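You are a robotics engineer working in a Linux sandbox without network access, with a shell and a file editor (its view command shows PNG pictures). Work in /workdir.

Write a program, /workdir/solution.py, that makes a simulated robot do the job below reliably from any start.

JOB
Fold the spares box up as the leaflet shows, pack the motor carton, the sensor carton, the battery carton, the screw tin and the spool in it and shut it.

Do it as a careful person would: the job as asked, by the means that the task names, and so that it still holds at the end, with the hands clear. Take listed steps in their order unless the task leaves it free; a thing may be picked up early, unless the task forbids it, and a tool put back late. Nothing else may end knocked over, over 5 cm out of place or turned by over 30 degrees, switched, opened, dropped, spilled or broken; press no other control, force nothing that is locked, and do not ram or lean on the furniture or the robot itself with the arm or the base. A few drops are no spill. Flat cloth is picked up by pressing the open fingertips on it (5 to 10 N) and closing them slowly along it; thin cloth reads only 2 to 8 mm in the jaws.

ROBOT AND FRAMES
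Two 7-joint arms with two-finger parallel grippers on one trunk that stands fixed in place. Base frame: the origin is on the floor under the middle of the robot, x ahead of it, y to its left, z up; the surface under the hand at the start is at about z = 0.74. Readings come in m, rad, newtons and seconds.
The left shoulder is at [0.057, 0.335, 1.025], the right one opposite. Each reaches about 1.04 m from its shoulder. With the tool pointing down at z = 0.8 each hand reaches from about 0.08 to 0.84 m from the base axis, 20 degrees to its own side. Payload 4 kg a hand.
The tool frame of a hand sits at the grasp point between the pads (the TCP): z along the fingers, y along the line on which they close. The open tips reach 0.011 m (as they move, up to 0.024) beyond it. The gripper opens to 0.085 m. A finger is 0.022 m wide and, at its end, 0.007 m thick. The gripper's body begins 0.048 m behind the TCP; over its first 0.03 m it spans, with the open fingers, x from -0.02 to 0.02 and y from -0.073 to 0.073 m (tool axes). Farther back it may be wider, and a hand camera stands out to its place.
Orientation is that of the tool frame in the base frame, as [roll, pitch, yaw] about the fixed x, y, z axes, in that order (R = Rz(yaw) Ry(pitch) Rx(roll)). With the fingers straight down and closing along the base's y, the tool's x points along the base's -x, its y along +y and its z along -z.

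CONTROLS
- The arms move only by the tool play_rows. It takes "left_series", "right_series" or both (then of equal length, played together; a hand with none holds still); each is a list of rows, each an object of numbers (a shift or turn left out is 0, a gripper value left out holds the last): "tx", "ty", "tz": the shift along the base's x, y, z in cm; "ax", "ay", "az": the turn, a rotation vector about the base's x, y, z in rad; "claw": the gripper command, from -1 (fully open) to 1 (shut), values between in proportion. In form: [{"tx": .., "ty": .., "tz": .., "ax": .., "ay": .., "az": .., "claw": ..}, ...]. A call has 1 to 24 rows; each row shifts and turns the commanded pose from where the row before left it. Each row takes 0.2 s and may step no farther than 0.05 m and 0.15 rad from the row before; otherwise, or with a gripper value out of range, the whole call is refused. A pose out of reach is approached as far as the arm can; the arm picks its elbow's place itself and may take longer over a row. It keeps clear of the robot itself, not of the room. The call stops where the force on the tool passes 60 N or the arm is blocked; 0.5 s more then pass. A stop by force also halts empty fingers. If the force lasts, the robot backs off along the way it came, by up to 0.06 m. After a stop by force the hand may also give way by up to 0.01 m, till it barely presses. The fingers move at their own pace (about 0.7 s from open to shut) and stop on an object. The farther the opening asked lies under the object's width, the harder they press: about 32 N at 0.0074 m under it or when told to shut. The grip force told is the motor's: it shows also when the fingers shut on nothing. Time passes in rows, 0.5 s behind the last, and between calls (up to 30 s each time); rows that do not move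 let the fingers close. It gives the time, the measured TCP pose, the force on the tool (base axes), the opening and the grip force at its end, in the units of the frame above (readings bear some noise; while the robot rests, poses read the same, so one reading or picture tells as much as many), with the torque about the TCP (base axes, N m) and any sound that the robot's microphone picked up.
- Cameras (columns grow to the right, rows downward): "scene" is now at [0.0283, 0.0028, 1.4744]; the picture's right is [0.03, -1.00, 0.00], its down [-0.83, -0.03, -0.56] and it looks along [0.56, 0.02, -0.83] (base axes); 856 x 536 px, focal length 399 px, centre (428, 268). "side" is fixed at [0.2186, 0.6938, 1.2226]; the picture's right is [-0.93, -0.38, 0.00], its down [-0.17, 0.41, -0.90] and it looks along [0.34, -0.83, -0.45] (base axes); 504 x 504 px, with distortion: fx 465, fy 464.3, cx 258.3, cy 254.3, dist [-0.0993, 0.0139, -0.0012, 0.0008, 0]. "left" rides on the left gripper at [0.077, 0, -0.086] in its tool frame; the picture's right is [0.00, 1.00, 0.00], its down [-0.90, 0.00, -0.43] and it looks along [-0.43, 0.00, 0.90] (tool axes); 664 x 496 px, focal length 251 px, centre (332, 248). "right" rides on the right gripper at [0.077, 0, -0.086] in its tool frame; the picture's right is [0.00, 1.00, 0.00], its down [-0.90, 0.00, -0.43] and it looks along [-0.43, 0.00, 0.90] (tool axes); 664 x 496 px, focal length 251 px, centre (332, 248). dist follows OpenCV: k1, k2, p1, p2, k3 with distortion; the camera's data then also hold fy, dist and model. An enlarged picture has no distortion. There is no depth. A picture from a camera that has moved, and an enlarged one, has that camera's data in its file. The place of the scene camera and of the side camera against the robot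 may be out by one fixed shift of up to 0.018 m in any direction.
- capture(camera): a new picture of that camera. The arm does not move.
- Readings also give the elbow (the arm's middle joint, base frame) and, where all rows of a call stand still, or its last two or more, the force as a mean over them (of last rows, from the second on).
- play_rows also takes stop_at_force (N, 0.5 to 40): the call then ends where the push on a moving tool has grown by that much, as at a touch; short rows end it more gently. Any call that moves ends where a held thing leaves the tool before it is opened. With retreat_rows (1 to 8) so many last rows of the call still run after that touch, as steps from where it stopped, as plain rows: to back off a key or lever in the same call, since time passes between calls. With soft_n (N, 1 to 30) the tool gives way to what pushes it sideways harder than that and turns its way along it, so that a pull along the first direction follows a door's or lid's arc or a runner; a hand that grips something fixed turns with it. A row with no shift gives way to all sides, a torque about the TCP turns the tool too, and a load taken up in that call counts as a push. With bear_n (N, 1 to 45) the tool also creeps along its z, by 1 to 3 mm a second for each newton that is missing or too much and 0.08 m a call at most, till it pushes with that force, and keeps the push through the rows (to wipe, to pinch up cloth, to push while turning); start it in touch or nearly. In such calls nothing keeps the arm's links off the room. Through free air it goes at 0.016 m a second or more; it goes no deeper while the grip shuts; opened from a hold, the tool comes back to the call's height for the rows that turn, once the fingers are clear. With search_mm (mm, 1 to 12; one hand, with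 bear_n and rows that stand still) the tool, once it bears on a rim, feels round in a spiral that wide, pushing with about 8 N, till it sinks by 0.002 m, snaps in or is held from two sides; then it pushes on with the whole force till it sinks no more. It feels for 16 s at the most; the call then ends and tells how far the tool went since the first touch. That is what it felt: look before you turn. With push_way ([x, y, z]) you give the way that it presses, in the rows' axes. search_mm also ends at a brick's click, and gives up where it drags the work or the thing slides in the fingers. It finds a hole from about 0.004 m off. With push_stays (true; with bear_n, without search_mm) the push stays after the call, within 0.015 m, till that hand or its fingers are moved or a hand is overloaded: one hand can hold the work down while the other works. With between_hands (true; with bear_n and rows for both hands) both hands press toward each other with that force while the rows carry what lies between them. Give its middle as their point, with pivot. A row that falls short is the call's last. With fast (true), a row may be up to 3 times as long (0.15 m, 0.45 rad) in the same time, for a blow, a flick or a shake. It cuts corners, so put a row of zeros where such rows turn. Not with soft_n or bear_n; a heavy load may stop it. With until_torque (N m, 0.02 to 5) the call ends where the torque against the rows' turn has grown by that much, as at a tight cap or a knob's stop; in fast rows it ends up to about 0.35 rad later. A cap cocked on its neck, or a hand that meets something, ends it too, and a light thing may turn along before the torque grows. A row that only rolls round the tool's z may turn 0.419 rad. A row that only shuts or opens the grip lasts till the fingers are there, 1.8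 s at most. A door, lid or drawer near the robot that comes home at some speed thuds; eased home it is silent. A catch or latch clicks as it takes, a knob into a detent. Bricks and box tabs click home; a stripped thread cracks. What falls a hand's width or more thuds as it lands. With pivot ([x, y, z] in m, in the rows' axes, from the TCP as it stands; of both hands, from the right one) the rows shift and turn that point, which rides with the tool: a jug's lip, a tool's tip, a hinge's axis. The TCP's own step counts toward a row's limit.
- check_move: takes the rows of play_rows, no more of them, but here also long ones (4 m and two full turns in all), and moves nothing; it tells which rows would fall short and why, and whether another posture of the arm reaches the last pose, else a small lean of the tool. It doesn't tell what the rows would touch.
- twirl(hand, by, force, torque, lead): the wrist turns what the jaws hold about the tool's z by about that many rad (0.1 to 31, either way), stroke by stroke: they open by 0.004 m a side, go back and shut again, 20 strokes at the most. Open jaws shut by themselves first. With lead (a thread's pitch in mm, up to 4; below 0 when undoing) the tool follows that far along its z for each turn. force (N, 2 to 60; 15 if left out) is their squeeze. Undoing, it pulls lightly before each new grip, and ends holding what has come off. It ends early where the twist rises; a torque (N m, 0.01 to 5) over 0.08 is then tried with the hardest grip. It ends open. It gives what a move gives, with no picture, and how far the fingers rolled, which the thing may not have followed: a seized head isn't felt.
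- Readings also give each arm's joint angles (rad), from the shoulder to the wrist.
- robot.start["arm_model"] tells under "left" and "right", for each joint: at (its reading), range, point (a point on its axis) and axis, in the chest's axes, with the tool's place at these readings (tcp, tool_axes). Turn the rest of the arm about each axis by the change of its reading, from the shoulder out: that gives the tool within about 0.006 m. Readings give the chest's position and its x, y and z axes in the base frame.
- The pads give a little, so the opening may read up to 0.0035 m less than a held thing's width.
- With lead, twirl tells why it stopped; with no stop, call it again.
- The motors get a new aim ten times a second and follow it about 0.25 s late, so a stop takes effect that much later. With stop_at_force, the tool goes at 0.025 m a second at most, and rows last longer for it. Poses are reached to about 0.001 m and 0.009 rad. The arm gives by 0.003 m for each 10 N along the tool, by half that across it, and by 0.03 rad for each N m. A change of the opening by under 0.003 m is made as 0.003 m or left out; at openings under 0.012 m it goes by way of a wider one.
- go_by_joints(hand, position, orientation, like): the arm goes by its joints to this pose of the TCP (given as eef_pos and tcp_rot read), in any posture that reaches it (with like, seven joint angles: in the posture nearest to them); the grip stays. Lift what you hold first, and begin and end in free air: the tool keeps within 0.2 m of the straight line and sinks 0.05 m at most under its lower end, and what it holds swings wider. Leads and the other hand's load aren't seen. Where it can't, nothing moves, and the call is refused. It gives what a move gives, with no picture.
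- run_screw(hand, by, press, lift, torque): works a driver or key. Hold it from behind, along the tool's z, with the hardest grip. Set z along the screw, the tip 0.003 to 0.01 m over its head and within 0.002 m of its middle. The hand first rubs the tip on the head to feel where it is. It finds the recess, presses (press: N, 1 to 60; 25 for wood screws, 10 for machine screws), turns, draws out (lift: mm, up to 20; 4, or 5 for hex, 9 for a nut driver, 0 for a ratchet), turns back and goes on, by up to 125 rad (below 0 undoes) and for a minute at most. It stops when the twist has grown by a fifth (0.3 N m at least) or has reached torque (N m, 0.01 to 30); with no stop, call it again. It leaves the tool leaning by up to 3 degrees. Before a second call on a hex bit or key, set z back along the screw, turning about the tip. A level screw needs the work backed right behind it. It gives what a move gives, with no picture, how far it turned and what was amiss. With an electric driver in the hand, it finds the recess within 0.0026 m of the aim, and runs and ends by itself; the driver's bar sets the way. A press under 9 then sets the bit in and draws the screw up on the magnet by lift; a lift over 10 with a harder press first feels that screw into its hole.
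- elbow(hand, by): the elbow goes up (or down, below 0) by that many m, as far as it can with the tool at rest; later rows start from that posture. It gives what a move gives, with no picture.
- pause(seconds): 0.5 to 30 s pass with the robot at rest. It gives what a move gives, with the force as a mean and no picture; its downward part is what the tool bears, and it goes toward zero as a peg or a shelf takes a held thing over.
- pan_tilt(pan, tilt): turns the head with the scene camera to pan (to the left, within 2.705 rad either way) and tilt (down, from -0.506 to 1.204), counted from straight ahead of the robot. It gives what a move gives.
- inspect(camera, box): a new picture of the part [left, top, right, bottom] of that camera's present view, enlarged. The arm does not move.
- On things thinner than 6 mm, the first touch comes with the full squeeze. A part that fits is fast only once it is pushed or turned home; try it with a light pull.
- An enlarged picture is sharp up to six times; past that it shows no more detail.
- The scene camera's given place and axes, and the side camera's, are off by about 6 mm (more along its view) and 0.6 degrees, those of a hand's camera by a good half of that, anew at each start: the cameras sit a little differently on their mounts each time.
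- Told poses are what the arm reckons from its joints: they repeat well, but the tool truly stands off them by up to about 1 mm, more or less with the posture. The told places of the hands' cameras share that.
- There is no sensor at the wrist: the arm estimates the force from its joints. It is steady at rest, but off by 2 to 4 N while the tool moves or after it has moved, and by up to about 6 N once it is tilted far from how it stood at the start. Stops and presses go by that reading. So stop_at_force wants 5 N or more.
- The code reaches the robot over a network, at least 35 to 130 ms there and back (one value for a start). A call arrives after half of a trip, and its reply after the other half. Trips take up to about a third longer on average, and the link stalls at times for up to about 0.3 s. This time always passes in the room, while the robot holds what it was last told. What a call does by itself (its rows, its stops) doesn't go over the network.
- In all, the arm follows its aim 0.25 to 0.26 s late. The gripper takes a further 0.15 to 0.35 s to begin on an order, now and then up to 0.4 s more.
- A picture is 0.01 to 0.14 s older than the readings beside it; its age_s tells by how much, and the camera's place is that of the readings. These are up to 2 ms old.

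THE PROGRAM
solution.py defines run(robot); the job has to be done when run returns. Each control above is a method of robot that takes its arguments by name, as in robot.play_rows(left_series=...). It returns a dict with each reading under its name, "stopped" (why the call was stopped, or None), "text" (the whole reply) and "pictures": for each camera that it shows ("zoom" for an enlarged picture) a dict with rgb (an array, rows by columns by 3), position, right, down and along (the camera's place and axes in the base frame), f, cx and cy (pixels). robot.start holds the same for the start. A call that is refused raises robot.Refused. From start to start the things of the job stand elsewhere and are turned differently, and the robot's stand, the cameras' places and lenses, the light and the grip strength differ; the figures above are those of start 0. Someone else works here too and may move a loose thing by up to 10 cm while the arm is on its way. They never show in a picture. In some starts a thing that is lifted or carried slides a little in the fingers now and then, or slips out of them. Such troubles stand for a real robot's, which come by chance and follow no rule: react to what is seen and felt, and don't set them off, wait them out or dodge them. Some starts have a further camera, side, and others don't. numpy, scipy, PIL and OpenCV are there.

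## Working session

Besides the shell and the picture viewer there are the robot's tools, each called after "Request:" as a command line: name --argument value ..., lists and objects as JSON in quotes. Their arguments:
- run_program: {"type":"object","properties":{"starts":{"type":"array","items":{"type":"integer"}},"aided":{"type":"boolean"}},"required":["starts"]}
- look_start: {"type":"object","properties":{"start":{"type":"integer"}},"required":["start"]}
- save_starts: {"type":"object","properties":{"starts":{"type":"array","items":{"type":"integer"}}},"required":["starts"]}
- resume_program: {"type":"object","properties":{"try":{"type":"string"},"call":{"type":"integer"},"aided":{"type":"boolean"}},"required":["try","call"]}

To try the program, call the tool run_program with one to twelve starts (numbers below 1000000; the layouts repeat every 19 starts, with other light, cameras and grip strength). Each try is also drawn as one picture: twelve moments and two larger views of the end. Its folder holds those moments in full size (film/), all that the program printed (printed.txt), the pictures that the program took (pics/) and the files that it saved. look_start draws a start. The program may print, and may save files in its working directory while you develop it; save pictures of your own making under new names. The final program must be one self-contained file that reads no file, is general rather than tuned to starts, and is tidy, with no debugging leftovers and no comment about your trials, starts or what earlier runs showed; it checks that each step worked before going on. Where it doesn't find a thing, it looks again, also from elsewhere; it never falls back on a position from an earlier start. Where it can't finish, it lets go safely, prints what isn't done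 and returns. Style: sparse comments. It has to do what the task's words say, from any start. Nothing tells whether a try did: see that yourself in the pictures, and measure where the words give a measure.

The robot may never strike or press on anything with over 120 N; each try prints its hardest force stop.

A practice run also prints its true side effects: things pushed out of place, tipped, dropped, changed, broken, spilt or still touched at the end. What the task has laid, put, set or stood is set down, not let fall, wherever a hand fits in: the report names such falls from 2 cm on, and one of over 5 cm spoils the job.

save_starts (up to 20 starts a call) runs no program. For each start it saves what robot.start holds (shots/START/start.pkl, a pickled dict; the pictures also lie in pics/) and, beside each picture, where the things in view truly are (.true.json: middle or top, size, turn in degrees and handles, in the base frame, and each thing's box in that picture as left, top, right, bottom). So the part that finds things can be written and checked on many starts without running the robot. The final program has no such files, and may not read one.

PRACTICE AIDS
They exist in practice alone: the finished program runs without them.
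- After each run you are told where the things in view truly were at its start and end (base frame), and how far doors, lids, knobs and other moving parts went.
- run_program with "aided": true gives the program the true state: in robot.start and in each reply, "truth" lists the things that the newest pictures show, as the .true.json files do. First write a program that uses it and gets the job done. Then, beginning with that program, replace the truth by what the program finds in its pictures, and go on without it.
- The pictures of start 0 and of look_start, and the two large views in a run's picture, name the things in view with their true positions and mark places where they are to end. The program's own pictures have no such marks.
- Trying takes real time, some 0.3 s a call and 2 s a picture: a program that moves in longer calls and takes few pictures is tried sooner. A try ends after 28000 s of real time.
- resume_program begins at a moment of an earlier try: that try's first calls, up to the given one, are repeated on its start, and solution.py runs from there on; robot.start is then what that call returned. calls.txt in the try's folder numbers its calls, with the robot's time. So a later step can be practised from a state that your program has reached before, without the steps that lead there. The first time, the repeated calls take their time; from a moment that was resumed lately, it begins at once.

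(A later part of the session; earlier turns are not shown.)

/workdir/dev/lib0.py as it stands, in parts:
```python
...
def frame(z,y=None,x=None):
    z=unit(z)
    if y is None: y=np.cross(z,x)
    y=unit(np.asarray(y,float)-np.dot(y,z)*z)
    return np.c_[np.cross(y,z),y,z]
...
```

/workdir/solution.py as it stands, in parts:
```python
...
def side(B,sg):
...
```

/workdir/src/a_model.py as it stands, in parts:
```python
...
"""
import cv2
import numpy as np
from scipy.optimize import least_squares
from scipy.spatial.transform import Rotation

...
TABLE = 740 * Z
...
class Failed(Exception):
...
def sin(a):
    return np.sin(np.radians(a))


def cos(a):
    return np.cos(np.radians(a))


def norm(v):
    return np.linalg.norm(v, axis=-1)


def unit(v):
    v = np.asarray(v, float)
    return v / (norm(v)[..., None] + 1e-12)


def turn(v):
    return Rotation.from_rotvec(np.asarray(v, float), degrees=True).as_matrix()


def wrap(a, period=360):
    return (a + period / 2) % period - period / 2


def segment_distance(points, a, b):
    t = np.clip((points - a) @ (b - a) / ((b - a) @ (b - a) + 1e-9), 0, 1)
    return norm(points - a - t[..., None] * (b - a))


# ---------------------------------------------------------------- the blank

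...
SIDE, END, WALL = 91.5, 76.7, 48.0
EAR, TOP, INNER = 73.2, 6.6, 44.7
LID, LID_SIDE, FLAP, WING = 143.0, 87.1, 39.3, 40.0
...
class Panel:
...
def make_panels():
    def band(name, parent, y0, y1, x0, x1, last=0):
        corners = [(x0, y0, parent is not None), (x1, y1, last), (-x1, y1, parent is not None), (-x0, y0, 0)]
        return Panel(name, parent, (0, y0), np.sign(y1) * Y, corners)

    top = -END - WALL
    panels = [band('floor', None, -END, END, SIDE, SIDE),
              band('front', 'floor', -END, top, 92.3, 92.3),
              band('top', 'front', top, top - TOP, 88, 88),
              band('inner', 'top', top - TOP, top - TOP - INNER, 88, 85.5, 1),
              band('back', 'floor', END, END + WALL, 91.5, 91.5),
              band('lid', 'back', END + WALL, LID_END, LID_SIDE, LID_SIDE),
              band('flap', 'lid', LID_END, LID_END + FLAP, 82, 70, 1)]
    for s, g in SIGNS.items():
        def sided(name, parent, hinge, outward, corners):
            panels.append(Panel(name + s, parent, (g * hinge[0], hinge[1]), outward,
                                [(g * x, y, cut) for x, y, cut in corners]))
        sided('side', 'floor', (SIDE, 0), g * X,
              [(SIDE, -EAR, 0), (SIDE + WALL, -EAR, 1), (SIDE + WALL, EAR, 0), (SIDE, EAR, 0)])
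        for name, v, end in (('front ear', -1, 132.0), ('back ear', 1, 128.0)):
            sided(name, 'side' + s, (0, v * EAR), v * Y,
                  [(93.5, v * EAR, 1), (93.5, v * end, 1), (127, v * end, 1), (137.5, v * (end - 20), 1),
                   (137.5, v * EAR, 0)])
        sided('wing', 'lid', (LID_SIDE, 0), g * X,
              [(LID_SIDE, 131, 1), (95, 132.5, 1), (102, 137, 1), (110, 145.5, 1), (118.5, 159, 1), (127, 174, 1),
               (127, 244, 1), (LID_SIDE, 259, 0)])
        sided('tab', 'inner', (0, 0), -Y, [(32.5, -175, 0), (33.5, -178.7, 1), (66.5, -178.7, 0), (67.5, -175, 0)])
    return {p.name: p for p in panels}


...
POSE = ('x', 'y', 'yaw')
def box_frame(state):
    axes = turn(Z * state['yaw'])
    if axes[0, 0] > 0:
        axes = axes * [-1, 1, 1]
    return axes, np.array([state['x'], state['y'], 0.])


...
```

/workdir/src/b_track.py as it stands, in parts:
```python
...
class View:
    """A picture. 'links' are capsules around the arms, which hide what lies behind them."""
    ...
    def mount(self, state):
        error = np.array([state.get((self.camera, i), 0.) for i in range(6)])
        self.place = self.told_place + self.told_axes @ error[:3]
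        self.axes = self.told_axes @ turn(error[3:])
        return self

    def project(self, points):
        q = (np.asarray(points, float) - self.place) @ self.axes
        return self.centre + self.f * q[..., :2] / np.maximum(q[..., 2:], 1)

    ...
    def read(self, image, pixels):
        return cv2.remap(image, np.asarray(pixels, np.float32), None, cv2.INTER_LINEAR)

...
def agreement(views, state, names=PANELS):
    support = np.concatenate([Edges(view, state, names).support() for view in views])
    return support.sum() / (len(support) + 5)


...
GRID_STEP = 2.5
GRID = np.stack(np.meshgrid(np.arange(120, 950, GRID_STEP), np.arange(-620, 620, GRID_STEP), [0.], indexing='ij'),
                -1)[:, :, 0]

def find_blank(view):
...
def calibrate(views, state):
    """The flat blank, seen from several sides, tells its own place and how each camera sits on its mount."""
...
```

```bash
cd /workdir; python3 - <<'EOF'
import re
s=open('src/a_model.py').read()
s=s.replace("import cv2\nimport numpy as np\nfrom scipy.optimize import least_squares\n","from collections import namedtuple\n\nimport cv2\nimport numpy as np\n")
s=s.replace("band('top', 'front', top, top - TOP, 88, 88)","band('top', 'front', top, top - TOP, 88.4, 88.4)")
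s=s.replace("top - TOP - INNER, 88, 85.5, 1)","top - TOP - INNER, 88.4, 85.9, 1)")
s=s.replace("(('front ear', -1, 132.0), ('back ear', 1, 128.0))","(('front ear', -1, 132.2), ('back ear', 1, 128.8))")
s=s.replace("[(93.5, v * EAR, 1), (93.5, v * end, 1)","[(94.3, v * EAR, 1), (94.3, v * end, 1)")
s=s.replace("[(LID_SIDE, 131, 1), (95, 132.5, 1), (102, 137, 1), (110, 145.5, 1), (118.5, 159, 1), (127, 174, 1),\n               (127, 244, 1), (LID_SIDE, 259, 0)]","[(LID_SIDE, 131, 1), (95, 132.5, 1), (102, 137, 1), (110, 145.5, 1), (118.5, 159, 1), (127, 174, 1),\n               (127, 245.5, 1), (LID_SIDE, 260.5, 0)]")
s=s.replace("(33.5, -178.7, 1), (66.5, -178.7, 0)","(33.5, -179.2, 1), (66.5, -179.2, 0)")
s=s.replace("EAR, TOP, INNER = 73.2, 6.6, 44.7","EAR, TOP, INNER = 73.2, 6.6, 45.0")
s=s.replace("def segment_distance(points, a, b):\n    t = np.clip((points - a) @ (b - a) / ((b - a) @ (b - a) + 1e-9), 0, 1)\n    return norm(points - a - t[..., None] * (b - a))\n\n\n","def grid(xs, ys, zs):\n    return np.stack(np.meshgrid(xs, ys, zs, indexing='ij'), -1).astype(float)\n\n\n")
open('src/a_model.py','w').write(s)
s=open('src/b_track.py').read()
s=s.replace("GRID = np.stack(np.meshgrid(np.arange(120, 950, GRID_STEP), np.arange(-620, 620, GRID_STEP), [0.], indexing='ij'),\n                -1)[:, :, 0]","GRID = grid(np.arange(120, 950, GRID_STEP), np.arange(-620, 620, GRID_STEP), 0)[:, :, 0]")
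open('src/b_track.py','w').write(s)
EOF
cat > src/d_arms.py <<'EOF'
# ---------------------------------------------------------------- the arms

OPEN = 85.2
WRIST = 309.5
Pose = namedtuple('Pose', 'place axes width')


def reach(width):
    """How far the fingertips stand beyond the TCP."""
    return np.sqrt(57.15 ** 2 - (width / 2 - 4.9) ** 2) - 32.04 - .9 * (1 - width / OPEN)


def lean(way, angle):
    """The direction of the fingers when the hand's body leans that way."""
    return -Z * cos(angle) - unit(way) * sin(angle)


def tilt(z):
    axis = np.cross(-Z, z)
    return turn(unit(axis) * np.degrees(np.arctan2(norm(axis), -z[2])))


class Hand:
    """A hand's swing tells where its camera stands: 0 toward the robot, 90 inward, 180 away, 270 outward."""

    def __init__(self, arms, name, side):
        self.arms, self.name, self.side = arms, name, side
        self.shoulder = np.array([60, 335 * side, 285.])
        self.aim = self.measured()

    def reading(self, key):
        return np.array(self.arms.reply[f'{self.name}_{key}'], float)

    def measured(self):
        return Pose(self.reading('eef_pos') * 1000 - TABLE,
                    Rotation.from_euler('xyz', self.reading('tcp_rot')).as_matrix(), self.reading('width') * 1000)

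    def settle(self):
        self.aim = self.measured()._replace(width=self.aim.width)

    def tips(self):
        place, axes, width = self.measured()
        return place + axes[:, 2] * reach(width)

    def links(self):
        place, axes, width = self.measured()
        elbow, wrist = self.reading('elbow') * 1000 - TABLE, place - WRIST * axes[:, 2]
        return [(self.shoulder, elbow, 70), (elbow, wrist, 60), (wrist, place - 90 * axes[:, 2], 58),
                (place + axes @ [0, 0, -105], place + axes @ [70, 0, -95], 36),
                *((place + axes @ [0, g * (width / 4 + 30), -55], place + axes @ [0, g * (width / 2 + 5), 12], 19)
                  for g in (1, -1))]

    def pose(self, tips, z, swing, width, finger=None):
        """'tips' lies midway between the fingertips, or at the pad's end of the finger on the given side."""
        x = tilt(z) @ [-cos(swing), -self.side * sin(swing), 0]
        y = np.cross(z, x)
        place = tips - reach(width) * z
        if finger is not None:
            place = place - y * np.sign(y @ finger) * width / 2
        return Pose(place, np.c_[x, y, z], width)

    def swing_toward(self, way):
        return (np.degrees(np.arctan2(-self.side * way[1], -way[0])) + 35) % 360 - 35

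    def swing(self, pose):
        return self.swing_toward(tilt(pose.axes[:, 2]).T @ pose.axes[:, 0])

    def route(self, goal, height):
        ends = []
        for pose in (self.aim, goal):
            tips = pose.place + reach(pose.width) * pose.axes[:, 2]
            ends.append(np.r_[tips[:2], max(tips[2], height), pose.axes[:, 2], self.swing(pose)])
        steps = np.linspace(*ends, int(abs(ends[1][6] - ends[0][6]) / 60) + 2)
        widths = [self.aim.width] + [goal.width] * (len(steps) - 1)
        return [self.pose(v[:3], unit(v[3:6]), v[6], w) for v, w in zip(steps, widths)] + [goal]

    def rows(self, poses, step):
        rows = []
        for pose in poses:
            shift = pose.place - self.aim.place
            twist = Rotation.from_matrix(pose.axes @ self.aim.axes.T).as_rotvec()
            count = int(max(norm(shift) / step, norm(twist) / min(.148, step / 90))) + 1
            values = np.r_[shift / 10, twist] / count
            claw = np.clip(1 - 2 * pose.width / OPEN, -1, 1)
            rows += [dict(zip(('tx', 'ty', 'tz', 'ax', 'ay', 'az', 'claw'), map(float, (*values, claw))))] * count
            self.aim = pose
        return rows

    def go(self, poses, step=40, **options):
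        return self.arms.move({self: poses}, step, **options)

    def travel(self, goal, height=130):
        self.go(self.route(goal, height), 48)

    def shifted(self, shift):
        return self.aim._replace(place=self.aim.place + shift)

    def set_width(self, width):
        self.go([self.aim._replace(width=width)])

    def touch(self, depth, force=6):
        return bool(self.go([self.shifted(-depth * Z)], stop_at_force=force)['stopped'])

    def bear(self, force, shift=0):
        self.go([self.shifted(shift * k) for k in (0, 0, 0, 0, 1, 1, 1)],
                bear_n=force, push_stays=True, push_way=[0, 0, -1])

    def rise(self, height):
        self.settle()
        self.go([self.shifted(height * Z)])
        self.settle()


class Arms:
    def __init__(self, robot):
        self.robot, self.reply, self.clicks = robot, robot.start, 0
        self.hands = Hand(self, 'left', 1), Hand(self, 'right', -1)

    def note(self, reply):
        self.reply = reply
        self.clicks += sum(line.count('click') for line in reply['text'].split('\n') if line.startswith('heard'))
        return reply

    def move(self, ways, step=40, **options):
        series = {hand: hand.rows(poses, step) for hand, poses in ways.items()}
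        count = max(map(len, series.values()))
        for rows in series.values():
            rows += [{'tx': 0.}] * (count - len(rows))
        for first in range(0, count, 24):
            reply = self.note(self.robot.play_rows(
                **{hand.name + '_series': rows[first:first + 24] for hand, rows in series.items()}, **options))
            short = 'short by' in reply['text']
            if short or reply['stopped']:
                break
        if short or reply['stopped'] or 'bear_n' in options:
            for hand in series:
                hand.settle()
        if short:
            raise Failed('a pose was out of reach')
        if reply['stopped'] and 'stop_at_force' not in options:
            raise Failed(f'a move was stopped: {reply["stopped"]}')
        return reply

    def wait(self, seconds):
        self.note(self.robot.pause(seconds=seconds))

    def links(self):
        return [link for hand in self.hands for link in hand.links()]


EOF
cat > src/e_job.py <<'EOF'
# ---------------------------------------------------------------- the job

class Job:
    def __init__(self, robot):
        self.robot, self.arms, self.state = robot, Arms(robot), {}
        self.clear_height = 130

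    def capture(self, camera):
        picture = self.robot.capture(camera=camera)['pictures'][camera]
        return View(camera, picture, self.arms.links() if camera == 'scene' else ()).mount(self.state)

    def zoom(self, points):
        pixels = self.overview.mount(self.state).project(np.reshape(points, (-1, 3)))
        box = np.clip([pixels.min(0), pixels.max(0)], 0, self.overview.size).astype(int)
        picture = self.robot.inspect(camera='scene', box=box.ravel().tolist())['pictures']['zoom']
        return View('scene', picture, self.arms.links()).mount(self.state)

    def park(self, *hands, swing=None):
        ways = {}
        for hand in hands or self.arms.hands:
            hand.settle()
            goal = hand.pose(np.array([370, 400 * hand.side, 230]), -Z,
                             hand.swing(hand.aim) if swing is None else swing, hand.aim.width)
            ways[hand] = hand.route(goal, self.clear_height)
        self.arms.move(ways, 48)

    def world(self, points):
        axes, origin = box_frame(self.state)
        return origin + np.asarray(points, float) @ axes.T

    def pose(self, hand, tips, z, swing, width, finger=None):
        """Hand.pose in the box frame."""
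        axes, _ = box_frame(self.state)
        return hand.pose(self.world(tips), axes @ z, swing + wrap(hand.swing_toward(axes[:, 0])), width,
                         None if finger is None else axes @ finger)

    def survey(self):
        self.park(swing=0)
        self.arms.note(self.robot.pan_tilt(pan=0, tilt=1.0))
        self.arms.wait(.5)
        self.overview = self.capture('scene')
        self.state = find_blank(self.overview)
        self.F, self.L = self.arms.hands[::-1] if box_frame(self.state)[0][1, 1] > 0 else self.arms.hands
        views = [self.zoom(self.world(grid([-160, 160], [-200, 330], 0)))]
        for hand, spots in ((self.F, ((-40, -70, 170), (30, 20, 140), (-10, -30, 190))),
                            (self.L, ((-40, 170, 170), (30, 70, 140), (-10, 120, 190)))):
            for spot, swing in zip(spots, (0, 135, 270)):
                hand.travel(hand.pose(self.world(spot), -Z, swing, OPEN))
                self.arms.wait(.5)
                views.append(self.capture(hand.name))
            self.park(hand, swing=0)
        self.state = calibrate(views, self.state)
        self.views = views


EOF
cat > dev/m1.py <<'EOF'
import pickle,time
def run(robot):
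    J=Job(robot); t=time.time(); J.survey(); T={t['name']:t for t in robot.start['truth']}
    T.update({t['name']:t for t in robot.capture(camera='scene')['truth']}); b=T['spares box']
    print(b['centre'],b['yaw'],[round(J.state[k],1) for k in POSE],[round(agreement([v],J.state),2) for v in J.views])
    tiles=[J.zoom(grid([470,850],[y-170,y+170],0)) for y in(-260,0,260)]
    def pack(v): return dict(camera=v.camera,links=v.links,rgb=v.rgb.astype(np.uint8),position=(v.told_place+TABLE)/1000,right=v.told_axes[:,0],down=v.told_axes[:,1],along=v.told_axes[:,2],f=v.f,cx=v.centre[0]+.5,cy=v.centre[1]+.5)
    pickle.dump(dict(truth=T,state=J.state,views=[pack(v) for v in J.views],tiles=[pack(v) for v in tiles],overview=pack(J.overview)),open('data.pkl','wb'))
    print(time.time()-t,[h.reading('elbow') for h in J.arms.hands])
EOF
cat src/*.py dev/m1.py > solution.py; python3 -c "import solution"
```

```text
(no output)
```

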